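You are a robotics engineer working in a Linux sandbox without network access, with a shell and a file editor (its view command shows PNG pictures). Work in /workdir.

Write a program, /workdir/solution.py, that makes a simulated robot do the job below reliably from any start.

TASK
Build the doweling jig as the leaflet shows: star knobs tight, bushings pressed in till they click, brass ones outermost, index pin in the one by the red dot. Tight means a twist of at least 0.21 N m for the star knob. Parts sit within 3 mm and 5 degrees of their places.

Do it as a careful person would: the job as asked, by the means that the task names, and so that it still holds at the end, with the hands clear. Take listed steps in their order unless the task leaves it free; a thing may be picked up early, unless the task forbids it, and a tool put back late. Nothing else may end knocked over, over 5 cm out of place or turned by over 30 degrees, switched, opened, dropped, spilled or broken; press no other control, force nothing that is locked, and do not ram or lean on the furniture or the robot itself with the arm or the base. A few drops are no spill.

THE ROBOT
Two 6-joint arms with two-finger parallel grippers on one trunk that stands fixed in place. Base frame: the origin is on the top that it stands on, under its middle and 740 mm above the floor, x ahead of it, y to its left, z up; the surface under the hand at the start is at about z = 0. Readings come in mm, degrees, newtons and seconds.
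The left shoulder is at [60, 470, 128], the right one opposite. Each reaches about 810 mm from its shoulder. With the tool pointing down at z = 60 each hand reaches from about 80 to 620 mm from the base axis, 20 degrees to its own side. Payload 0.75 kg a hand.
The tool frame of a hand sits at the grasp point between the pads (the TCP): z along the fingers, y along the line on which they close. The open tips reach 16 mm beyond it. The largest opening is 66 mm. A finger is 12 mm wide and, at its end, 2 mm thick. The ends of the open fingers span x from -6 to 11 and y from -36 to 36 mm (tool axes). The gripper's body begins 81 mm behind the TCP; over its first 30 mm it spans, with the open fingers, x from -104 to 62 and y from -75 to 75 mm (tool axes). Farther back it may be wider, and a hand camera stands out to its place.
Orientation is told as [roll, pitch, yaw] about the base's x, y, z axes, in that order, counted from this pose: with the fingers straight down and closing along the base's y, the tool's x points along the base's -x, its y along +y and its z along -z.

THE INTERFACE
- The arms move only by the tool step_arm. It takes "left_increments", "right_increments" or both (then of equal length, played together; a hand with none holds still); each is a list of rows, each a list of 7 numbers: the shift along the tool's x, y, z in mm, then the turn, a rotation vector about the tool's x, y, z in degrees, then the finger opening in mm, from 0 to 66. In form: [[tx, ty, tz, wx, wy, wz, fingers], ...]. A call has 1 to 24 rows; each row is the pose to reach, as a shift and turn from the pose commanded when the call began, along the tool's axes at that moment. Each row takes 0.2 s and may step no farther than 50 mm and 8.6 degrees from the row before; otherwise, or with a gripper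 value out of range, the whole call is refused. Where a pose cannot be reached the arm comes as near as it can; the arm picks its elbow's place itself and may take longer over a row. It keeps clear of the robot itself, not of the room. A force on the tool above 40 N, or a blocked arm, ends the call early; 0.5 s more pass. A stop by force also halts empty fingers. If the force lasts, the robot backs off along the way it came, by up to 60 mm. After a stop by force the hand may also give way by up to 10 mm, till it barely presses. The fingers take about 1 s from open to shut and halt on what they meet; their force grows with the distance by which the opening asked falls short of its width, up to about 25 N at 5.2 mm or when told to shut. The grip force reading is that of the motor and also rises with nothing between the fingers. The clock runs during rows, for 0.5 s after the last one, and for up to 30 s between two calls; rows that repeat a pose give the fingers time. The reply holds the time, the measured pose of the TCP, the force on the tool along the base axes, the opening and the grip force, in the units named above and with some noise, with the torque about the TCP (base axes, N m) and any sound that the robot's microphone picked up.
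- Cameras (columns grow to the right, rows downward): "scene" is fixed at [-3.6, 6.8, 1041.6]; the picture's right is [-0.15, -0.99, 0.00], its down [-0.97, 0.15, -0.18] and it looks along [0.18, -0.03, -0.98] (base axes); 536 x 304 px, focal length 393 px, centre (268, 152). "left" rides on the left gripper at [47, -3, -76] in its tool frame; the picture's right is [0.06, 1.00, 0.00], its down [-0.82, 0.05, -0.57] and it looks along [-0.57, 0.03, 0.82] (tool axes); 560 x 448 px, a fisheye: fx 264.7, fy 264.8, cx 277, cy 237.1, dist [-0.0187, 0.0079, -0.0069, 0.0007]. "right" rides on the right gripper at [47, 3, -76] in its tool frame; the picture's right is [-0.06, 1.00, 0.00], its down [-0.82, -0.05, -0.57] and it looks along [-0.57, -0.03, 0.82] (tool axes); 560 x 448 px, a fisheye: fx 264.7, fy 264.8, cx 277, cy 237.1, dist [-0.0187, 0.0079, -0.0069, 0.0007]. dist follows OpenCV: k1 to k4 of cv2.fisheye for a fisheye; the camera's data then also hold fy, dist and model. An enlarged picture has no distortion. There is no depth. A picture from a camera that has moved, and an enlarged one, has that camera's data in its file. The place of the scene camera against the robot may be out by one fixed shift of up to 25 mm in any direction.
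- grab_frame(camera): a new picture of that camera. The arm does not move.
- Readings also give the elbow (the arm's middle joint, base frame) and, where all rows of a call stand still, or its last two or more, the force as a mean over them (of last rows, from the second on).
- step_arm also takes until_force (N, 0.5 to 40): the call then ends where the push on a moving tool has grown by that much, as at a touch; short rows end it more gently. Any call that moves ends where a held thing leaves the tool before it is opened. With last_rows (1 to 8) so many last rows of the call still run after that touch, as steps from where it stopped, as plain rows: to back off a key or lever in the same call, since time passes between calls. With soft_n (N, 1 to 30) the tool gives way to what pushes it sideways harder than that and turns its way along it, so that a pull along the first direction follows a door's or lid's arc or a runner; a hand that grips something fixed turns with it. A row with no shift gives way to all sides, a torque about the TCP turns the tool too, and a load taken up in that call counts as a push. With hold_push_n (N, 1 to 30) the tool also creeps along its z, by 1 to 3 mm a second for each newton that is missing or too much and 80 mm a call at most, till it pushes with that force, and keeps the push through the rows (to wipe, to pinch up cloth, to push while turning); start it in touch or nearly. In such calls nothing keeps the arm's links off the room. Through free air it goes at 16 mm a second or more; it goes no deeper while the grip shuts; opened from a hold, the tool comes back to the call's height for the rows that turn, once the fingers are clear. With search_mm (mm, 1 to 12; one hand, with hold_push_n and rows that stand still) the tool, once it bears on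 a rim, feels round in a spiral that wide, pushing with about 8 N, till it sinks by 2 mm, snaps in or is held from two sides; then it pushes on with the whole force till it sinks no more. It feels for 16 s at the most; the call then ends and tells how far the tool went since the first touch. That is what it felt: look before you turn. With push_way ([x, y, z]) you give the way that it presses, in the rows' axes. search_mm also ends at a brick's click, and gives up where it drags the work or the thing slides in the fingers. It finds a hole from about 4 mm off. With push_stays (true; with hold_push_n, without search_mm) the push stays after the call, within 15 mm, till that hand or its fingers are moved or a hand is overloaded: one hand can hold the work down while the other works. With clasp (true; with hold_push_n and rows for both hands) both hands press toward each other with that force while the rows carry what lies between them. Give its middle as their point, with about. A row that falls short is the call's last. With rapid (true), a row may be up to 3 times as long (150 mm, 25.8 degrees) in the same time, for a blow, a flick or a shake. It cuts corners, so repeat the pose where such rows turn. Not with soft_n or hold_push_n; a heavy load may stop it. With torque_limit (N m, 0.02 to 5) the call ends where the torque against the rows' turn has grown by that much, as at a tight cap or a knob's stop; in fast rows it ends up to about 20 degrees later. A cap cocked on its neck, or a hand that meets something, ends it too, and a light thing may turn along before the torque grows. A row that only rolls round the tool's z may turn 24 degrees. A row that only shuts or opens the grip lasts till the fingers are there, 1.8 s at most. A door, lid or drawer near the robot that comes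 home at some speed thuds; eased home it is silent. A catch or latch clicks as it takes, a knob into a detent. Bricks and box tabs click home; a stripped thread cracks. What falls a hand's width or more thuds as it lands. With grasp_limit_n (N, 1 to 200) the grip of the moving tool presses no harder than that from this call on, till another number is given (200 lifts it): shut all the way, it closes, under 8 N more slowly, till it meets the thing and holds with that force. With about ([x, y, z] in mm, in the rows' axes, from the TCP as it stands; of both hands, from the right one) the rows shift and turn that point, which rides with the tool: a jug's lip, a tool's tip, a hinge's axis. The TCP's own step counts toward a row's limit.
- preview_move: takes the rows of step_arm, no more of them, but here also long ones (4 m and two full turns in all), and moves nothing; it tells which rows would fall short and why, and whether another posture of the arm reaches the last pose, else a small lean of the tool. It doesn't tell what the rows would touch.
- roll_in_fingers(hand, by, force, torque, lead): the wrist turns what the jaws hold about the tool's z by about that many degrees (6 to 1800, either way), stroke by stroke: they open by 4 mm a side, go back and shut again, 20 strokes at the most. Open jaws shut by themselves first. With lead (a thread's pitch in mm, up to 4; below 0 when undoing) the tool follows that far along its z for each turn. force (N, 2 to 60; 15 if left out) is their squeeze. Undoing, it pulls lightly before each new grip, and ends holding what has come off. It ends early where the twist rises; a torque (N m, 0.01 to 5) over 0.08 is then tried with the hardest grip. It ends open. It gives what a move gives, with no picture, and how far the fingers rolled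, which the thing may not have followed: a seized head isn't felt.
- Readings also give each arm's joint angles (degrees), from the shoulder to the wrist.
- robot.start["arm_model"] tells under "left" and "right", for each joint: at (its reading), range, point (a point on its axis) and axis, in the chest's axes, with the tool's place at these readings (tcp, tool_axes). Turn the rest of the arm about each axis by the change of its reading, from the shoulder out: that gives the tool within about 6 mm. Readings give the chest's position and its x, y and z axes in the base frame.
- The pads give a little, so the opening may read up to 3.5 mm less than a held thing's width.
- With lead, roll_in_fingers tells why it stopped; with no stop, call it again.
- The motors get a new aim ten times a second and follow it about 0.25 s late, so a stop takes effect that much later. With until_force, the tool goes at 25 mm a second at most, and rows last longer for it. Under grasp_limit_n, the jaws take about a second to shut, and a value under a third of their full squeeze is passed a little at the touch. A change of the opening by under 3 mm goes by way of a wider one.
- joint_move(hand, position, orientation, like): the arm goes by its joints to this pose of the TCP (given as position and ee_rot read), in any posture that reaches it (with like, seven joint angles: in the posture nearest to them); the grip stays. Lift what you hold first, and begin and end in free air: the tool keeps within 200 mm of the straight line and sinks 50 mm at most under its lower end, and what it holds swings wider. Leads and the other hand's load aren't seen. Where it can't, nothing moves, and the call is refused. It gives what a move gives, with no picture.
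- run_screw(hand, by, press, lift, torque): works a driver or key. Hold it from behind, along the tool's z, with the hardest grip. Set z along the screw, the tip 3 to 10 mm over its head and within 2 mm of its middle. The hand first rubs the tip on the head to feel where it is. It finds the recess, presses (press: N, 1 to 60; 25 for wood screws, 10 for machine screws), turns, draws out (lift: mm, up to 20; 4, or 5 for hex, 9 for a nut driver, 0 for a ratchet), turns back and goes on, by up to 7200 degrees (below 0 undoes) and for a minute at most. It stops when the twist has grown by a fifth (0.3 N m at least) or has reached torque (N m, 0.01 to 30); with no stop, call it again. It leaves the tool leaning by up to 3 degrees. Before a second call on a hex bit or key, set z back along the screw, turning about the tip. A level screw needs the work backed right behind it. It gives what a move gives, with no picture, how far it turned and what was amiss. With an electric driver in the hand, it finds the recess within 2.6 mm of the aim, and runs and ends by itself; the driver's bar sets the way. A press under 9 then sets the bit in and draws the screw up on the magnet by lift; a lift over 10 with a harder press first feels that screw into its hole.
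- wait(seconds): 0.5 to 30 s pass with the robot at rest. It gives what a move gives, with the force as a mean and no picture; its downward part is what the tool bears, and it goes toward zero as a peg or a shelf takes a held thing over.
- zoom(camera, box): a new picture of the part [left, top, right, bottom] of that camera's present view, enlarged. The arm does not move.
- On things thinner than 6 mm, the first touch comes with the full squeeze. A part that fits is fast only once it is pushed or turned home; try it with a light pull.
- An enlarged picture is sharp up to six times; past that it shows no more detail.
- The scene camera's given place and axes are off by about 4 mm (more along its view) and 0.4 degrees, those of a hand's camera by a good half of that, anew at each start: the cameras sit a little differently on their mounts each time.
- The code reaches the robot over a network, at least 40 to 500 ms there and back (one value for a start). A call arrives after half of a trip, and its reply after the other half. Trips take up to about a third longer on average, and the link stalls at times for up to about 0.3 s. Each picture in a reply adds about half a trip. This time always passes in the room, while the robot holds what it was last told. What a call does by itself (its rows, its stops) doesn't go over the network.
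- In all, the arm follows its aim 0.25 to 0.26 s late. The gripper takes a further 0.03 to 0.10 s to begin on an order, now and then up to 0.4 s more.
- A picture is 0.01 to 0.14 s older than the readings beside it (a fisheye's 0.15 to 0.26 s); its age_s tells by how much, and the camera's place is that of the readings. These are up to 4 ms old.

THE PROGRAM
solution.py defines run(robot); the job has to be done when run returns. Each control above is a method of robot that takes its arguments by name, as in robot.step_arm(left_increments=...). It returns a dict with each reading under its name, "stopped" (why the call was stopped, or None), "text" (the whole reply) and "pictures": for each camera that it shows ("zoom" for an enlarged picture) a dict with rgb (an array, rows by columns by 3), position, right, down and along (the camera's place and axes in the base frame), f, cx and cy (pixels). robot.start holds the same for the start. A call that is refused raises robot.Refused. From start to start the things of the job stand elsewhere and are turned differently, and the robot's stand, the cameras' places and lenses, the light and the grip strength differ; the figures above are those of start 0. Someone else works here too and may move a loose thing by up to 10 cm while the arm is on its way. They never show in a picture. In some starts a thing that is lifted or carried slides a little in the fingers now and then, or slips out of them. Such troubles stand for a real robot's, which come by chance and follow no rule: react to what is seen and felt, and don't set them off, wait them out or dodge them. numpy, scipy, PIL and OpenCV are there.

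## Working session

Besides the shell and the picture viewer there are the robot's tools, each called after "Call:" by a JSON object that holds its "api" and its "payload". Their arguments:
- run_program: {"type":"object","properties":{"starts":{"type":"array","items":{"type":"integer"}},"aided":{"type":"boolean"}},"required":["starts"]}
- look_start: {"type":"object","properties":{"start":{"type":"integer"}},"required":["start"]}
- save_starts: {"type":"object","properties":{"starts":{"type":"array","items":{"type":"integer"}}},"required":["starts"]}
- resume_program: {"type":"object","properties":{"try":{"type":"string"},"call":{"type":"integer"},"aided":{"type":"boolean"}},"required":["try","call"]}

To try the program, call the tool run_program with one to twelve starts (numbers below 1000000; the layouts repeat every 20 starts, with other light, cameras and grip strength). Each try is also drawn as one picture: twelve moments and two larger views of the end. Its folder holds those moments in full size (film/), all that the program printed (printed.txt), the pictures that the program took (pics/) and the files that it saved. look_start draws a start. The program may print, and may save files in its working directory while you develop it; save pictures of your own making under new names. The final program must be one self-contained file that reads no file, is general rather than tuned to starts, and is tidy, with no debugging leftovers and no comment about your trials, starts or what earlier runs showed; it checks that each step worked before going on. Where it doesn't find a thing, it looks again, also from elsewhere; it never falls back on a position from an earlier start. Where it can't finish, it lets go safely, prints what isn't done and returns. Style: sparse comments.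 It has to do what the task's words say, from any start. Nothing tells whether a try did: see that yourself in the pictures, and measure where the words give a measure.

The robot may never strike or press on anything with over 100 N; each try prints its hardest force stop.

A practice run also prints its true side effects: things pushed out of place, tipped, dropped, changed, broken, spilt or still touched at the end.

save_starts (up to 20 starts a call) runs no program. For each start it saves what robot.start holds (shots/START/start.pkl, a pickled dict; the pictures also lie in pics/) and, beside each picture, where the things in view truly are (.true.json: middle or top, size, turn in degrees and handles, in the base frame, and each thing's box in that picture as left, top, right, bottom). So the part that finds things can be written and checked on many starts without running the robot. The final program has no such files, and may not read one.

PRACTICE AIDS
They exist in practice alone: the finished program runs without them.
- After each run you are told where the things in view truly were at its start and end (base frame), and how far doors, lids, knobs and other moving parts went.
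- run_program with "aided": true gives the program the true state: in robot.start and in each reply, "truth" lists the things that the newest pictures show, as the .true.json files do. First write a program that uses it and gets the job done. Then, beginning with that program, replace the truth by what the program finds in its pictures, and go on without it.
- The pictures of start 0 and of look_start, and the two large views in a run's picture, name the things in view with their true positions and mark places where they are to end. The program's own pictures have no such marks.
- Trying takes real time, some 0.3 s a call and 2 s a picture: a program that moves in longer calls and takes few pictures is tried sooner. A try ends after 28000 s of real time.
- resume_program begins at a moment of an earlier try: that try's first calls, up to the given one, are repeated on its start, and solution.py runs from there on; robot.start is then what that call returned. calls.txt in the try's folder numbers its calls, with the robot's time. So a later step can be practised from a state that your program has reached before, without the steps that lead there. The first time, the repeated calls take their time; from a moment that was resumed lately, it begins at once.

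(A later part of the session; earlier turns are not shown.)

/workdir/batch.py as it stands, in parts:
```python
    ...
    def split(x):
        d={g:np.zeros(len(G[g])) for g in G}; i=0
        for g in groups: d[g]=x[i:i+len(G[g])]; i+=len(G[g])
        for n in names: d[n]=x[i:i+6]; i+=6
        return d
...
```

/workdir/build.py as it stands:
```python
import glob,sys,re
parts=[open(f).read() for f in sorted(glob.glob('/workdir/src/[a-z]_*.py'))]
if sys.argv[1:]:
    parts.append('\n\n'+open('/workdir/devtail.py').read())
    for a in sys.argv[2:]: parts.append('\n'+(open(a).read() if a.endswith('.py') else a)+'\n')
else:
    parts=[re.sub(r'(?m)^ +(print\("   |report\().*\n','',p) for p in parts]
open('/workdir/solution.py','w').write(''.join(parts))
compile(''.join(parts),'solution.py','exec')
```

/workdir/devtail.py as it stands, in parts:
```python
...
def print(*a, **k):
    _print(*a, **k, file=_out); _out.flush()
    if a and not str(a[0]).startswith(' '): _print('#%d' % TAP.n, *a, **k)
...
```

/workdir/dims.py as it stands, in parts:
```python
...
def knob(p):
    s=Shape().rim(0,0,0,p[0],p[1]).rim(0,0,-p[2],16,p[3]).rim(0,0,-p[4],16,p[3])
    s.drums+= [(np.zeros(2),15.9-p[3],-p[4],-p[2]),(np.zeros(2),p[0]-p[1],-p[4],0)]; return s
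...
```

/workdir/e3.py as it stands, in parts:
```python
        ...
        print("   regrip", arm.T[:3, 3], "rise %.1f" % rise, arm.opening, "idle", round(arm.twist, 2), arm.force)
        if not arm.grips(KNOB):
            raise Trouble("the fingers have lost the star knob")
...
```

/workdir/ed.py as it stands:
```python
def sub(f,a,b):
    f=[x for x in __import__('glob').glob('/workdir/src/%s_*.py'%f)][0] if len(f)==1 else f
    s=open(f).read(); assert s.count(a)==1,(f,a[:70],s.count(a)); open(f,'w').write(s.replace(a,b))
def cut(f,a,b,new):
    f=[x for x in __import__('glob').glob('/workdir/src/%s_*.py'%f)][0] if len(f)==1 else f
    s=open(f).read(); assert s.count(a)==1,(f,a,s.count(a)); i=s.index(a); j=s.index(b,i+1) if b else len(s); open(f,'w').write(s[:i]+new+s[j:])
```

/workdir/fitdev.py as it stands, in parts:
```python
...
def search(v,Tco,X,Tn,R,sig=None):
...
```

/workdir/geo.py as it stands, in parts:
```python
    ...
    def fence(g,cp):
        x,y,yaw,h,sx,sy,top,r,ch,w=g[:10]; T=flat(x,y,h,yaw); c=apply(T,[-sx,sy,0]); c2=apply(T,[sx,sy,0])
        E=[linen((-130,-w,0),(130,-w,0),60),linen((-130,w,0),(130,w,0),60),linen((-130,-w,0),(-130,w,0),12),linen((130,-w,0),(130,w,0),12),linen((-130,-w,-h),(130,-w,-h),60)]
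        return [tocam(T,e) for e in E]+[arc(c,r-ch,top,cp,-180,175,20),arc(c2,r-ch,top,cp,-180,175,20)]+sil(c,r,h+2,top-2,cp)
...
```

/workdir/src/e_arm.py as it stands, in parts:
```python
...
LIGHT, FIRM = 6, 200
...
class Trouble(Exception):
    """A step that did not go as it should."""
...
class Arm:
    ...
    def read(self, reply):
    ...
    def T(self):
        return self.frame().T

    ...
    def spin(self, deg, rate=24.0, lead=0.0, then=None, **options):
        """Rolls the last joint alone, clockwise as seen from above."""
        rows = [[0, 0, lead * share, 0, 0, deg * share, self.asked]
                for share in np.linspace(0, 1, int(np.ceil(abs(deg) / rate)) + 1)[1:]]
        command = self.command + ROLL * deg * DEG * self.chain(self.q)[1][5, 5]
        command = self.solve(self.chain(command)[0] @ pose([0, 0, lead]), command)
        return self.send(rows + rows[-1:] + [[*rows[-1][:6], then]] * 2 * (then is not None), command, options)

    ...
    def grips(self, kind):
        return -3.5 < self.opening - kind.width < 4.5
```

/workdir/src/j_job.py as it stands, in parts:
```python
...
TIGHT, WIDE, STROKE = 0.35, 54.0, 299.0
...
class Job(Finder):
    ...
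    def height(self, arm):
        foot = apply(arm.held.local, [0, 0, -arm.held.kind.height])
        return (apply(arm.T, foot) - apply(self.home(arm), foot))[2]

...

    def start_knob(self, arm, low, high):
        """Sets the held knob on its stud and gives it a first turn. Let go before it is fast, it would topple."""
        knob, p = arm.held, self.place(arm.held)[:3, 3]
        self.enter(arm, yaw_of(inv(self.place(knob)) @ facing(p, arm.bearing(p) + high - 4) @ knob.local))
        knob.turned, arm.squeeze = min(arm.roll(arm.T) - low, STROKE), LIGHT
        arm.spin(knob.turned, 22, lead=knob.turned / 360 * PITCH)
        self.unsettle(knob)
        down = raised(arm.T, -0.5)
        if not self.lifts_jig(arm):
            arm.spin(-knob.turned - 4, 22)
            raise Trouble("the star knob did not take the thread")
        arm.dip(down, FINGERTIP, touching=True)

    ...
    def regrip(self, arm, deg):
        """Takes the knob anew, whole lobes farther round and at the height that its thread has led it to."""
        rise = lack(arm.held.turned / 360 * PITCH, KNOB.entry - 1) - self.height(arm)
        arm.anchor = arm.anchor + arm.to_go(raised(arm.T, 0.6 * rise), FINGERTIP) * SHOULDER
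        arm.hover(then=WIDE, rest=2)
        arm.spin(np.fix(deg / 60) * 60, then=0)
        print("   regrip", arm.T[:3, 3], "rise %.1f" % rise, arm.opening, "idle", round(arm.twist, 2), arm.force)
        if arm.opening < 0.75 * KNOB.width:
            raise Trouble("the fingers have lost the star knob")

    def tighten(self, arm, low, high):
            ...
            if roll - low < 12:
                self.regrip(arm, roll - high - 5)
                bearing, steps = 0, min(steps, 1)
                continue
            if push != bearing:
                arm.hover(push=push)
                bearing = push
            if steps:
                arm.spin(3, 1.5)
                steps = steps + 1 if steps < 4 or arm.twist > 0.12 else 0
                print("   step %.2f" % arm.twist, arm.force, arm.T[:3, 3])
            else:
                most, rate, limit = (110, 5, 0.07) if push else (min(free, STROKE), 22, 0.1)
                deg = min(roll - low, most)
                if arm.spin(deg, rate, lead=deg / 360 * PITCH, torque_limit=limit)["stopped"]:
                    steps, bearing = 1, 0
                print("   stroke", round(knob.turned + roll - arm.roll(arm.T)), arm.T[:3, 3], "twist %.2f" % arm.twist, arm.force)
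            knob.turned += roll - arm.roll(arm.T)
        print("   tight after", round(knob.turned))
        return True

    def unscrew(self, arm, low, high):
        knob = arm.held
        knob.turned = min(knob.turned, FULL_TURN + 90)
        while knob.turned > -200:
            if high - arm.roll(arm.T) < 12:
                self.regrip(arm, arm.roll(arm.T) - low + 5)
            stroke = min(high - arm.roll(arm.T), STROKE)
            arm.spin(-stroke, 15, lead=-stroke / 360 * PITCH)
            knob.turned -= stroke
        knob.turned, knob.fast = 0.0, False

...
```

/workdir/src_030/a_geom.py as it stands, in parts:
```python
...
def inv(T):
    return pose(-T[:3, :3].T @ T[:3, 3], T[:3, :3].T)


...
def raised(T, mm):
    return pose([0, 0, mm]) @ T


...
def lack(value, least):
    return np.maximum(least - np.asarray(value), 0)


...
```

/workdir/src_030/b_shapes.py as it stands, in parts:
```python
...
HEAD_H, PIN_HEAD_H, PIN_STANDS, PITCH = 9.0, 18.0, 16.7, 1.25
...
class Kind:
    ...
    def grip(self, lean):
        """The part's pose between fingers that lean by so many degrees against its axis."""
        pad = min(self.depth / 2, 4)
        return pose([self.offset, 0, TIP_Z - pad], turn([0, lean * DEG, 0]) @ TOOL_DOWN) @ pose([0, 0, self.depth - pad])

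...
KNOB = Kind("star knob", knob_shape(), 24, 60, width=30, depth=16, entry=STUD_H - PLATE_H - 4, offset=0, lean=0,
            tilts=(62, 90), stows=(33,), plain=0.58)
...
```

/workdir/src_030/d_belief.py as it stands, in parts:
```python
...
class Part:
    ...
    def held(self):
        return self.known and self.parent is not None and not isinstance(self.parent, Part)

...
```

```bash
cd /workdir && python - <<'E'
import glob,re,numpy as np
ops=[];gr=[]
for f in sorted(glob.glob('runs/03[23]_*/detail.txt')):
    L=open(f).read().split('\n')
    o=[float(re.search(r'rise \S+ (\S+)',l).group(1)) for l in L if l.startswith('   regrip')]
    xy=[np.array(re.search(r'\[(.*?)\]',l).group(1).split(),float) for l in L if l.startswith('   regrip') or l.startswith('   stroke')]
    print(f[5:18], 'open', ' '.join('%.1f'%x for x in o))
    g=[(np.array(m.group(1).split(),float),float(m.group(2))) for l in L if 'match star knob ok' in l for m in [re.search(r'grip \[(.*?)\] tilt (\S+)',l)] if m]
    print('      grip', ' '.join('(%.1f %.1f %.1f t%.1f)'%(*a,t) for a,t in g))
    print('      stops', [l.strip()[:90] for l in L if 'STOP' in l and 'torque' not in l])
E
grep -h STOP runs/03[0-3]_*/detail.txt | sed 's/#[0-9]*//; s/row [0-9]*/row N/; s/[0-9.]\+/X/g' | sort | uniq -c | sort -rn | head
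```

```text
032_start163/ open 29.5 29.5 29.5 29.5 29.3 29.8 30.0 30.0 30.2 30.2
      grip (-0.1 -0.1 -0.3 t0.4) (-0.3 -0.0 -0.2 t0.4) (-0.5 -0.0 -0.2 t0.4) (1.3 0.1 -0.4 t0.5) (1.2 0.1 -0.3 t0.4) (1.1 0.0 -0.3 t0.6)
      stops []
032_start167/ open 29.3 29.5 29.5 29.3 29.5 29.3 29.3 29.3 29.3 29.7 29.7 29.7 29.7 29.7 29.7 29.7 29.7 29.7 29.7 29.7 29.7 29.7 28.6
      grip (0.3 -0.0 1.1 t0.3) (-0.4 -0.0 2.9 t3.2) (-0.6 0.0 3.0 t3.4) (-0.8 0.1 -0.3 t3.4) (-0.9 0.1 -0.3 t3.4) (-0.9 0.1 -0.2 t4.0)
      stops ['#56 step_arm STOP: stopped in row 8 (right hand): the held thing left the tool; the comman', '#70 step_arm STOP: stopped in row 8 (right hand): the held thing left the tool; the comman']
032_start180/ open 29.3 29.3 29.4 29.4 29.2 27.2 27.0 28.6 29.6 30.4
      grip (2.1 0.0 0.7 t0.4) (1.9 0.3 0.6 t0.2) (1.8 0.3 0.6 t0.5) (-0.4 0.1 -0.8 t1.4) (-0.5 0.1 -0.7 t1.5) (-0.5 0.1 -0.7 t1.4)
      stops ['#236 step_arm STOP: stopped in row 4 (left hand): the held thing left the tool; the comman']
032_start183/ open 29.2 29.2 29.2 29.2 29.2 29.6 29.6 29.6 29.6 29.6
      grip (2.2 0.0 -0.6 t0.5) (2.0 0.1 -0.6 t0.6) (1.9 0.1 -0.6 t0.6) (-1.5 -0.2 -0.4 t2.0) (-1.6 -0.1 -0.4 t2.0) (-1.6 -0.1 -0.3 t2.0)
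      stops []
032_start185/ open 29.3 29.3 29.3 29.3 29.3 29.3 29.3 29.3 29.3 29.3 29.3 29.3 29.3 28.9 29.6 29.6 29.6 29.6 29.6 29.6 29.6 29.6 28.9
      grip (0.6 0.1 -0.7 t0.1) (0.6 -0.0 -0.8 t0.2) (0.5 -0.1 -0.8 t0.4) (-0.6 0.0 0.5 t1.0) (-0.5 0.0 0.5 t0.9) (-0.6 0.1 0.5 t1.2)
      stops []
032_start186/ open 29.6 29.6 29.3 29.6 29.3 29.6 29.6 29.9 29.9 29.9 29.9 29.9 29.9 29.9
      grip (0.3 -0.0 0.4 t1.7) (0.1 0.0 0.5 t1.8) (-0.1 0.0 0.5 t1.2) (2.8 0.1 0.9 t10.6) (2.8 0.1 0.9 t10.7) (1.0 0.1 0.7 t0.9) (1.0 0.1 0.7 t1.0) (1.0 0.1 0.6 t1.2)
      stops []
032_start187/ open 29.2 29.2 29.2 29.2 29.2 29.6 29.6 29.6 29.6 29.6 29.6 29.6 29.6 29.6 29.6 29.6 29.6 29.6 28.5
      grip (0.8 0.1 0.2 t0.6) (0.4 -0.0 0.2 t0.6) (0.3 0.0 0.2 t0.7) (0.3 0.0 0.0 t0.7) (0.3 -0.0 0.1 t0.7) (0.2 -0.0 0.2 t1.2)
      stops ['#52 step_arm STOP: stopped in row 2 (right hand): the held thing left the tool; the comman']
032_start188/ open 29.4 29.4 29.4 29.4 29.4 29.6 29.6 29.6 29.4 29.4 29.6 29.6 29.4 29.4
      grip (0.3 -0.1 0.1 t0.1) (0.1 -0.1 0.0 t0.2) (0.1 -0.1 0.0 t0.3) (0.4 -0.1 0.2 t0.5) (0.4 -0.1 0.2 t0.5) (0.3 -0.1 0.3 t1.5)
      stops []
033_start189/ open 29.2 29.2 29.2 29.6 29.2 29.4 29.2 29.2 29.4 29.2
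      grip (-1.1 -0.2 -0.8 t2.8) (-1.7 -0.1 0.6 t0.8) (-2.4 -0.1 2.1 t4.4) (-2.5 -0.1 2.1 t4.3) (0.3 -0.1 -1.8 t0.3) (0.3 -0.1 -1.9 t0.3) (0.3 -0.1 -1.9 t0.3) (0.3 -0.0 1.0 t0.3) (0.2 -0.1 0.9 t0.3) (0.2 -0.1 0.9 t0.4) (-0.4 -0.1 1.9 t3.3) (-0.4 -0.1 1.9 t3.2)
      stops ['#66 step_arm STOP: stopped in row 9 (left hand): the held thing left the tool; the command']
033_start190/ open 29.2 29.2 29.2 29.2 29.2 29.2 29.2 29.2 29.2 29.2 29.2 29.2 29.2 28.9 29.2 29.6 29.2 29.2 29.2 29.2 29.2 29.2 29.2 29.2 29.2 29.2 29.2
      grip (0.9 0.2 1.1 t1.8) (0.6 0.2 1.2 t1.6) (0.6 0.2 1.2 t1.6) (0.5 0.1 1.0 t1.3) (0.4 0.1 1.0 t1.2) (-0.2 0.3 -0.6 t0.3) (-0.3 0.3 -0.6 t0.2) (-0.2 0.3 -0.6 t0.3) (0.3 0.2 -1.4 t2.3) (0.2 0.3 -1.4 t2.6)
      stops []
033_start191/ open 29.3 29.3 29.3 29.1 29.1 29.3 29.3 29.3 29.3 29.3
      grip (-0.7 0.0 0.6 t0.9) (-0.8 0.1 0.6 t0.8) (-0.9 0.0 0.7 t0.8) (-0.8 0.1 -0.4 t1.4) (-0.9 0.1 -0.3 t0.9) (-1.4 -0.0 -0.6 t1.1) (-1.5 -0.0 -0.5 t1.1) (-1.5 -0.0 -0.5 t1.1)
      stops []
033_start192/ open 27.7 29.4 29.4 29.4 29.4 29.4 29.4 29.4 29.4 29.4 28.6
      grip (-0.3 0.1 1.3 t0.1) (-1.1 0.2 3.0 t3.0) (-1.2 0.2 3.1 t3.1) (-0.6 0.1 0.4 t1.0) (-0.7 0.1 0.4 t1.9) (1.3 0.2 1.1 t0.4) (0.9 0.1 3.5 t2.2) (0.9 0.1 3.6 t2.2)
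      stops []
033_start194/ open 29.3 29.3 29.3 29.3 29.3 29.3 29.3 29.3 29.3 29.3 29.3 29.3 29.3 28.6
      grip (-0.4 -0.0 -0.0 t0.5) (-0.5 0.1 -0.0 t0.4) (-0.6 0.0 -0.0 t0.4) (-1.3 0.0 2.2 t4.4) (-1.5 -0.0 2.3 t4.4) (0.7 -0.1 0.7 t0.8) (0.6 -0.0 0.5 t0.7) (0.6 -0.0 0.5 t0.6) (0.3 -0.0 -0.4 t0.7) (0.1 -0.1 -0.4 t0.6) (0.1 -0.0 -0.5 t0.6) (-0.0 0.2 -1.2 t1.2) (0.1 0.3 -1.3 t1.0)
      stops []
033_start195/ open 29.2 29.4 29.4 29.4 29.4 29.4 29.4 29.4 29.4 29.4
      grip (-2.7 0.1 0.4 t19.2) (-2.6 0.1 0.2 t19.3) (-0.3 0.1 -0.1 t0.3) (-0.3 0.1 -0.2 t0.3) (-0.4 0.1 -0.1 t0.4) (-0.3 0.1 -0.3 t0.5) (-0.4 0.0 -0.3 t0.5) (-0.2 0.2 -0.1 t0.9) (-0.3 0.2 -0.1 t0.7) (-0.3 0.2 -0.1 t0.7) (-0.1 0.0 -3.4 t0.9) (0.0 0.1 -3.4 t0.2)
      stops []
033_start196/ open 27.5 27.8 30.8 29.8 0.5
      grip (0.1 -0.1 0.5 t0.6) (0.1 -0.0 0.5 t0.7) (0.1 0.0 0.4 t0.7) (-0.1 -0.1 -3.0 t3.2) (-0.4 -0.1 -2.9 t3.4)
      stops ['#181 step_arm STOP: stopped in row 3 (right hand): the held thing left the tool; the comma', '#189 step_arm STOP: stopped in row 6 (right hand): the held thing left the tool; the comma']
033_start197/ open 29.4 29.4 29.4 29.4 29.4 29.4 29.4 29.4 29.4 29.4 28.7
      grip (-1.5 0.2 -1.4 t0.9) (-1.6 0.2 -1.3 t0.9) (-1.6 0.1 -1.4 t0.9) (-2.5 0.2 -0.6 t3.6) (-2.6 0.1 -0.7 t3.6) (-0.2 0.3 -0.8 t4.7) (-0.2 0.3 -0.8 t4.7) (-0.4 0.1 -0.9 t0.3) (-0.5 0.1 -1.0 t0.2) (-0.5 0.1 -0.9 t0.2)
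      stops []
     42    step_arm STOP: stopped in row N (right hand): the torque grew by the amount asked; the commanded pose is now the measured one
      5    step_arm STOP: stopped in row N (right hand): the held thing left the tool; the commanded pose is now the measured one
      2    step_arm STOP: stopped in row N (left hand): the held thing left the tool; the commanded pose is now the measured one
      1    step_arm STOP: stopped in row N (left hand): the torque grew by the amount asked; the commanded pose is now the measured one
```

```bash
cd /workdir && for r in 032_start180 032_start163 033_start192; do echo == $r; grep -E "regrip|stroke|step |STOP|tight|pull|Trying" runs/$r/detail.txt | cut -c1-150 | tail -42; done
```

```text
== 032_start180
   stroke 1511 [351.7 -17.3  73.5] twist 0.07 [-1.2 -3.1  0.1]
   regrip [351.5 -17.7  74.9] rise -2.6 29.2 idle 0.0 [-5.4 -6.8  0.8]
   stroke 1637 [352.1 -17.5  74.5] twist 0.06 [-4.8 -7.4 -0.1]
  #193 step_arm STOP: stopped in row 13 (right hand): the torque grew by the amount asked; the commanded pose is now the measured one
   stroke 1699 [352.5 -17.5  74. ] twist 0.17 [ -7.8 -11.7  -4.7]
   step 0.16 [-0.8 -2.6 20.5] [352.8 -17.9  73.7]
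   step 0.17 [-0.6 -2.3 20.7] [352.8 -17.8  73.7]
   step 0.20 [ 0.1 -2.1 20.6] [352.8 -17.8  73.7]
   step 0.19 [ 5.7  5.9 25.6] [352.8 -17.7  73.6]
   step 0.25 [ 4.9  6.7 25.2] [352.9 -17.6  73.5]
   step 0.24 [ -7.2 -12.6  17.8] [352.8 -17.4  73.5]
   step 0.32 [ 4.6  6.5 25. ] [352.7 -17.4  73.4]
   step 0.34 [ -5.6 -10.4  22. ] [352.8 -17.3  73.4]
   step 0.43 [ -6.5 -12.3  21. ] [352.8 -17.2  73.4]
   tight after 1717
   TRUE tightened ([249.0, -68.0, 36.0], 18.0, 0) [([349.0, -25.0, 58.0], 146.0, 0)] hand z 73.4 w 28.7
 == step 6 fit_knob call 210 t 447
   pull 6.5 height -1.9
   TRUE pulled True ([249.0, -67.0, 38.0], 17.0, 1) [([143.0, -88.0, 66.0], -128.0, 1)] hand z 70.8 w 29.2
  #236 step_arm STOP: stopped in row 4 (left hand): the held thing left the tool; the commanded pose is now the measured one
   stroke 316 [147.3 -85.   63.7] twist 0.06 [-2.3 16.1 -3.8]
   regrip [146.7 -84.3  63.8] rise 9.9 27.2 idle 0.03 [-0.9  5.1 -0.2]
   stroke 615 [147.2 -84.9  63. ] twist 0.03 [-0.9 10.3 -5.8]
   regrip [146.8 -85.1  65.2] rise 9.6 27.0 idle 0.04 [  4.4 -28.1   0.5]
   stroke 913 [148.7 -86.4  67.6] twist 0.07 [  2.3 -14.3  -1.3]
   regrip [146.4 -85.1  67.9] rise 4.0 28.6 idle 0.04 [  3.5 -26.5   1.1]
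   stroke 1212 [149.2 -85.   71.4] twist 0.06 [ 0.2 -0.6 -2.7]
   regrip [148.6 -85.9  72.4] rise -0.9 29.6 idle 0.01 [  3.2 -15.4  -0.3]
   stroke 1510 [147.7 -86.3  73.1] twist 0.08 [ 0.8 -4.8 -1.2]
   regrip [144.  -87.2  74.6] rise -3.5 30.4 idle 0.0 [-0.7 -0.7  0.7]
   stroke 1638 [145.5 -85.1  74.4] twist 0.02 [-4.1 23.6  0.2]
  #260 step_arm STOP: stopped in row 16 (left hand): the torque grew by the amount asked; the commanded pose is now the measured one
   stroke 1713 [150.4 -84.6  72.8] twist 0.15 [ 1.4 -3.7  1. ]
   step 0.18 [-0.5  2.6 15.7] [150.4 -84.7  72.5]
   step 0.19 [-3.2 16.4 12.7] [150.5 -84.9  72.5]
   step 0.24 [  2.  -12.2  20.2] [150.9 -85.5  72.5]
   step 0.26 [  1.9 -12.1  22.6] [150.9 -85.5  72.3]
   step 0.31 [-2.9 16.4 13.6] [151.1 -85.8  72.4]
   step 0.34 [  2.3 -10.6  21.8] [151.1 -85.9  72.3]
   step 0.40 [ 0.  -1.4 17.6] [151.2 -86.   72.3]
   tight after 1728
   TRUE tightened ([249.0, -71.0, 36.0], 17.0, 0) [([143.0, -92.0, 58.0], -116.0, 0)] hand z 72.3 w 29.3
== 032_start163
   regrip [344.6 -10.2  73.2] rise -1.9 29.5 idle 0.01 [2.9 5.1 2.1]
   stroke 1511 [344.2 -10.5  72.7] twist 0.08 [4.1 7.4 0.5]
   regrip [344.3 -10.4  73.5] rise -2.6 29.3 idle 0.02 [4.2 6.4 3.1]
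   stroke 1637 [344.3 -11.4  73.4] twist 0.08 [0.5 0.7 2.1]
  #211 step_arm STOP: stopped in row 13 (right hand): the torque grew by the amount asked; the commanded pose is now the measured one
   stroke 1699 [344.1 -11.3  73. ] twist 0.15 [ 0.8  0.7 -0.7]
   step 0.11 [-1.5 -4.7 18.4] [344.3 -11.1  72.8]
   step 0.14 [-3.6 -7.9 18.1] [344.3 -11.1  72.8]
   step 0.18 [-3.8 -6.4 16.7] [344.3 -11.1  72.8]
   step 0.21 [-4.4 -9.9 17.3] [344.4 -11.   72.7]
   step 0.24 [ 4.4  5.5 23.5] [344.4 -11.   72.6]
   step 0.30 [-1.4 -3.9 18.6] [344.4 -11.   72.6]
   step 0.30 [ 5.   6.4 22.7] [344.4 -10.9  72.4]
   step 0.21 [ 2.9  4.4 23.2] [344.5 -10.7  72. ]
   step 0.39 [ 2.6  2.9 22. ] [344.4 -10.8  71.8]
   tight after 1716
   TRUE tightened ([252.0, -63.0, 36.0], 19.0, 0) [([350.0, -16.0, 58.0], 89.0, 0)] hand z 71.8 w 28.8
 == step 6 fit_knob call 228 t 454
   pull 6.2 height 3.2
   TRUE pulled True ([253.0, -62.0, 39.0], 19.0, 2) [([148.0, -86.0, 69.0], -34.0, 1)] hand z 78.7 w 29.5
   stroke 316 [141.2 -84.9  71.9] twist 0.02 [-2.7 -8.9  3.2]
   regrip [141.4 -85.1  72.9] rise 2.2 29.8 idle 0.03 [ 0.1 -2.3 -0.1]
   stroke 615 [141.  -84.1  72.6] twist 0.02 [ 0.1  0.7 -0.5]
   regrip [141.4 -84.5  73.6] rise 0.4 30.0 idle 0.0 [-0.1  0.1 -0.2]
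   stroke 913 [141.4 -84.3  73.4] twist 0.00 [0.1 3.3 0.4]
   regrip [141.2 -85.   73.7] rise -1.3 30.0 idle 0.02 [ 0.5 -3.1  0.5]
   stroke 1212 [141.5 -84.7  73.6] twist 0.00 [-0.6 -2.8  0.9]
   regrip [141.6 -84.7  73.7] rise -2.6 30.2 idle 0.01 [0.6 1.  0.4]
   stroke 1510 [141.6 -84.9  73.5] twist 0.13 [ 0.5 -0.9  0.8]
   regrip [141.4 -84.8  73.1] rise -3.5 30.2 idle 0.05 [0.2 2.1 3.3]
   stroke 1638 [141.8 -84.5  73. ] twist 0.01 [-0.7 -1.   1.5]
  #277 step_arm STOP: stopped in row 16 (right hand): the torque grew by the amount asked; the commanded pose is now the measured one
   stroke 1711 [141.8 -85.1  72.2] twist 0.12 [-0.2  0.   1.8]
   step 0.18 [ 1.2 -0.9 19.4] [142.  -84.6  72. ]
   step 0.28 [ 0.4  0.6 18.7] [141.9 -84.6  72. ]
   step 0.29 [ 0.7 -1.7 19.2] [141.9 -84.6  72. ]
   step 0.30 [ 0.2  0.  19.1] [141.9 -84.6  71.9]
   step 0.29 [ 1.5  3.1 20.4] [141.9 -84.6  71.6]
   step 0.33 [ 1.2  2.9 20.7] [141.7 -84.9  71.4]
   step 0.38 [ 2.6  2.1 20.6] [141.7 -84.9  71.3]
   tight after 1724
   TRUE tightened ([252.0, -63.0, 36.0], 19.0, 0) [([146.0, -87.0, 58.0], -18.0, 0)] hand z 71.3 w 29.3
== 033_start192
   stroke 1695 [352.7  -9.9  71.1] twist 0.11 [5.4 9.2 4.6]
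   step 0.16 [ 5.8  8.4 23. ] [352.9  -9.5  70.6]
   step 0.18 [ -8.5 -14.7  15.5] [352.7  -9.4  70.7]
   step 0.17 [ -9.  -15.3  15.2] [352.7  -9.3  70.6]
   step 0.17 [ 1.7  1.2 20.7] [352.8  -9.1  70.5]
   step 0.19 [ 7.4 10.  23.4] [352.9  -9.   70.5]
   step 0.24 [ 4.1  5.3 22.9] [352.9  -9.   70.4]
   step 0.33 [ 6.   9.7 23.6] [352.9  -8.9  70.4]
   step 0.32 [ 5.2  6.9 23.8] [352.9  -8.9  70.4]
   step 0.36 [-0.4 -4.  20.6] [352.8  -9.   70.3]
   tight after 1714
 == step 6 fit_knob call 264 t 558
   pull 9.5 rose 0.91 stayed 0.55
   pull 9.5 rose 0.87 stayed 0.55
   TRUE pulled True ([252.0, 23.0, 41.0], -21.0, 2) [([156.0, 71.0, 73.0], 29.0, 2)] hand z 85.5 w 29.4
   stroke 316 [152.3  64.6  76.3] twist 0.03 [ -2.9 -11.5   3.8]
   regrip [152.5  65.   78.2] rise 1.6 29.4 idle 0.01 [0.4 4.9 0.5]
   stroke 615 [152.   64.4  77.7] twist 0.04 [ -2.8 -13.7   0.2]
   regrip [153.1  64.1  77.8] rise -0.8 29.4 idle 0.04 [ -2.5 -10.1  -0.6]
   stroke 913 [152.4  65.1  77.3] twist 0.04 [ 0.4  1.7 -0.3]
   regrip [152.6  64.3  77.8] rise -1.5 29.4 idle 0.0 [-1.8 -4.9  0. ]
   stroke 1212 [153.   64.7  77.3] twist 0.03 [1.4 9.8 3.8]
   regrip [153.4  65.5  78.5] rise -2.6 29.4 idle 0.01 [-0.3 -2.5  0. ]
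   stroke 1511 [152.9  65.4  77.3] twist 0.02 [1.5 3.8 1.9]
   regrip [153.4  65.   78. ] rise -3.6 29.4 idle 0.02 [0.5 1.8 2.7]
   stroke 1638 [153.4  64.9  77.5] twist 0.00 [ 2.9 10.2  6.3]
   stroke 1748 [152.9  65.4  76.2] twist 0.04 [ 0.6  9.6 22.5]
   stroke 1816 [153.1  65.4  75.8] twist 0.04 [ 3.1 13.1 20.3]
   regrip [153.5  64.9  74.9] rise -2.3 28.6 idle 0.03 [ 0.1 -1.5  1.5]
  #310 step_arm STOP: stopped in row 10 (right hand): the torque grew by the amount asked; the commanded pose is now the measured one
   stroke 1859 [153.7  64.8  74.5] twist 0.05 [0.1 5.  2.1]
   step 0.12 [ 1.7  5.8 19.8] [153.3  65.1  74.1]
   step 0.11 [-0.2 -1.4 19.2] [153.3  65.   74.1]
   step 0.16 [-0.4 -9.9 16.4] [153.3  65.   74. ]
   step 0.21 [ 2.2  9.7 25.4] [153.2  65.1  74. ]
   step 0.20 [ 2.7 11.3 25.7] [153.2  65.2  73.9]
   step 0.23 [ 2.7 12.8 25.2] [153.3  65.2  73.9]
   step 0.28 [ 2.  12.7 25.9] [153.3  65.3  73.9]
   step 0.29 [ 1.2  3.7 23. ] [153.3  65.2  73.8]
   step 0.35 [-0.1 -4.9 21.2] [153.3  65.2  73.8]
   step 0.43 [ 2.1 11.2 26. ] [153.3  65.2  73.7]
   tight after 1882
```

```bash
cd /workdir && cp -r src src_033 && cat > e13.py <<'E'
from ed import *
sub('j','''    def start_knob(self, arm, low, high):''','''    def screw(self, arm, deg, rate=22, **options):
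        """Turns the held knob along its thread and tells what stopped it, if anything."""
        roll = arm.roll(arm.T)
        stopped = arm.spin(deg, rate, lead=deg / 360 * PITCH, **options)["stopped"]
        arm.held.turned += roll - arm.roll(arm.T)
        return stopped or ""

    def start_knob(self, arm, low, high):''')
sub('j','''        knob.turned, arm.squeeze = min(arm.roll(arm.T) - low, STROKE), LIGHT
        arm.spin(knob.turned, 22, lead=knob.turned / 360 * PITCH)
''','''        knob.turned, arm.squeeze = 0.0, LIGHT
        self.screw(arm, min(arm.roll(arm.T) - low, STROKE))
''')
sub('j','''        rise = lack(arm.held.turned / 360 * PITCH, KNOB.entry - 1) - self.height(arm)
''','''        top = raised(self.fence.T @ arm.held.seat, lack(arm.held.turned / 360 * PITCH, KNOB.entry - 1))
        rise = (top @ inv(KNOB.grip(0)) - arm.T)[2, 3]
''')
sub('j','''        if arm.opening < 0.75 * KNOB.width:''','''        if not arm.grips(KNOB):''')
sub('j','''                arm.spin(3, 1.5)
                steps = steps''','''                stopped = self.screw(arm, 3, 1.5)
                steps = steps''')
sub('j','''                deg = min(roll - low, most)
                if arm.spin(deg, rate, lead=deg / 360 * PITCH, torque_limit=limit)["stopped"]:
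                    steps, bearing = 1, 0
                print("   stroke", round(knob.turned + roll - arm.roll(arm.T)), arm.T[:3, 3], "twist %.2f" % arm.twist, arm.force)
            knob.turned += roll - arm.roll(arm.T)
''','''                stopped = self.screw(arm, min(roll - low, most), rate, torque_limit=limit)
                print("   stroke", round(knob.turned), arm.T[:3, 3], "twist %.2f" % arm.twist, arm.force)
            if "torque" in stopped:
                steps, bearing = 1, 0
            elif stopped:
                raise Trouble("the fingers have slipped on the star knob")
''')
sub('j','''        while knob.turned > -200:
            if high - arm.roll(arm.T) < 12:
                self.regrip(arm, arm.roll(arm.T) - low + 5)
            stroke = min(high - arm.roll(arm.T), STROKE)
            arm.spin(-stroke, 15, lead=-stroke / 360 * PITCH)
            knob.turned -= stroke
''','''        while knob.turned > -200:
            if high - arm.roll(arm.T) < 12:
                self.regrip(arm, arm.roll(arm.T) - low + 5)
            if self.screw(arm, -min(high - arm.roll(arm.T), STROKE), 15):
                raise Trouble("the star knob does not come off")
''')
E
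python e13.py && grep -n "turned" src/*.py | head -30; cat devtail.py | head -80
```

```text
src/b_shapes.py:32:        """A turned part, given as (radius, height) from its foot up."""
src/d_belief.py:84:        self.seat, self.turned, self.fast, self.company = None, 0.0, False, []
src/i_find.py:107:        straight, turned = (self.trial(view, PLATE, self.plate.frame() @ flat(0, 0, 0, deg), doubt(2, 1), skip=[self.plate])
src/i_find.py:109:        if straight and turned and turned.quality > straight.quality + 0.08:
src/j_job.py:32:        """A pose for the fence where both hands reach the studs and the knobs can be turned."""
src/j_job.py:225:        """Lines the held part up with its seat, turned by `deg`, and starts it in."""
src/j_job.py:378:        arm.held.turned += roll - arm.roll(arm.T)
src/j_job.py:385:        knob.turned, arm.squeeze = 0.0, LIGHT
src/j_job.py:390:            arm.spin(-knob.turned - 4, 22)
src/j_job.py:403:        if not 0.8 <= knob.turned / FULL_TURN <= 1.6:
src/j_job.py:414:        top = raised(self.fence.T @ arm.held.seat, lack(arm.held.turned / 360 * PITCH, KNOB.entry - 1))
src/j_job.py:428:            roll, free = arm.roll(arm.T), FULL_TURN - 90 - knob.turned
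src/j_job.py:429:            if knob.turned > 1.6 * FULL_TURN or steps > 16:
src/j_job.py:447:                print("   stroke", round(knob.turned), arm.T[:3, 3], "twist %.2f" % arm.twist, arm.force)
src/j_job.py:452:        print("   tight after", round(knob.turned))
src/j_job.py:457:        knob.turned = min(knob.turned, FULL_TURN + 90)
src/j_job.py:458:        while knob.turned > -200:
src/j_job.py:463:        knob.turned, knob.fast = 0.0, False
# ---- development harness
import pickle, os, time, sys, traceback, copyreg, builtins
np.set_printoptions(suppress=True, linewidth=200, precision=1)
LOG = []; TAP = None; _out = open('detail.txt', 'w')
_print = builtins.print
def print(*a, **k):
    _print(*a, **k, file=_out); _out.flush()
    if a and not str(a[0]).startswith(' '): _print('#%d' % TAP.n, *a, **k)
class Tap:
    def __init__(s, robot):
        s.r = robot; s.start = robot.start; s.Refused = robot.Refused; s.n = 0; s.last = robot.start
    def __getattr__(s, name):
        if name.startswith('__'): raise AttributeError(name)
        def f(**k):
            s.n += 1
            r = getattr(s.r, name)(**k)
            e = {a: b for a, b in r.items() if a != 'pictures'}
            e['cams'] = {c: {a: b for a, b in p.items() if a != 'rgb'} for c, p in r.get('pictures', {}).items()}
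            LOG.append((name, k, e))
            if 'left_position' in r:
                s.last = r
                tail = [l for l in r['text'].split('chest axes')[-1].split('\n')[1:] if l.strip() and 'stops so far' not in l and not l.startswith('stopped')]
                if tail: print('  #%d %s: %s' % (s.n, name, ' | '.join(tail)[:300]))
            if r.get('stopped'): print('  #%d %s STOP: %s' % (s.n, name, r['stopped'][:120]))
            return r
        return f
_bf = best_fit
def best_fit(view, shape, T, cov, hidden, spread=None):
    fit = _bf(view, shape, T, cov, hidden, spread)
    view.__dict__.setdefault('fits', []).append(fit)
    return fit
def fitinfo(f): return 'none' if f is None else 'q%.2f n%d s%.0f b%.0f' % (f.quality, f.count, f.surprise, f.breadth)
_match = Cell.match
def _m(self, view, part, *a, **k):
    cam = lambda: view.arm.camera(view.q).T
    before = inv(cam()) @ part.T; n = len(view.__dict__.get('fits', []))
    ok = _match(self, view, part, *a, **k)
    d = cam()[:3, :3] @ ((inv(cam()) @ part.T)[:3, 3] - before[:3, 3])
    if ok is not None: print('  #%d match %s %s' % (view.n, part.name, 'ok ' if ok else 'BAD'), ' / '.join(map(fitinfo, view.fits[n:])), d, *(['grip', part.local[:3, 3], 'tilt %.1f' % (180 - tilt_of(part.local))] if isinstance(part.parent, Arm) else []))
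    draw_fits(view)
    return ok
Cell.match = _m
_trial = Cell.trial
def _t(self, view, kind, *a, **k):
    f = _trial(self, view, kind, *a, **k); print('  #%d trial %s' % (view.n, kind.name), fitinfo(f)); draw_fits(view); return f
Cell.trial = _t
_pic = Cell.picture
def _p(self, *a, **k):
    v = _pic(self, *a, **k); v.n = TAP.n; return v
Cell.picture = _p
def draw_fits(v):
    im = v.rgb[:, :, ::-1].copy()
    for f in v.fits:
        if f is None or not f.count: continue
        for u, m in zip(v.project(apply(f.T, f.X)), f.met):
            cv2.circle(im, tuple(int(x) for x in np.round(u * 16)), 14, (0, 255, 0) if m > .5 else (0, 0, 255), -1, cv2.LINE_AA, 4)
    cv2.imwrite('fit%04d.jpg' % v.n, im)
def report(arm, T, tip, tag):
    d = apply(arm.T, tip) - apply(T, tip); print('  #%d' % TAP.n, tag, d, gap(T, arm.T)[3:] / DEG, 'F', arm.force, 'w', arm.opening)
class Pick(pickle.Pickler):
    def persistent_id(s, o):
        if isinstance(o, Tap): return 'robot'
        if isinstance(o, type) and globals().get(o.__name__) is o and o.__module__ == Cell.__module__: return 'class ' + o.__name__
        if isinstance(o, (Shape, Kind)):
            for k, v in globals().items():
                if v is o: return 'class ' + k
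                if isinstance(v, Kind) and v.shape is o: return 'shape ' + k
class Unpick(pickle.Unpickler):
    def persistent_load(s, p): return TAP if p == 'robot' else globals()[p[6:]] if p[:5] == 'class' else globals()[p[6:]].shape
def checkpoint(obj, tag):
    with open('ck_%s.pkl' % tag, 'wb') as f:
        p = Pick(f); p.dispatch_table = {c: (lambda o: (copyreg._reconstructor, (type(o), object, None), o.__dict__)) for c in globals().values() if isinstance(c, type) and c.__module__ == Cell.__module__}
        p.dump((TAP.n, obj))
def restore(path):
    n, obj = Unpick(open(path, 'rb')).load(); TAP.n = n
    return obj
RESUME = None; UNTIL = 99
_persist, _recover, _init, _steps, _run = Job.persist, Job.recover, Job.__init__, Job.steps, run
def _ps(self, step, *a):
    self.stepno = getattr(self, 'stepno', -1) + 1
```

```bash
cd /workdir && python build.py dev && python lint.py
```

```text
unused global os
unused global sys
unused def persistent_load
unused def dispatch_table
unused def __matmul__
unused def __getattr__
unused def persistent_id
no attr self fixtures 2213
no attr view fits 2160
2230 lines, longest 254
```

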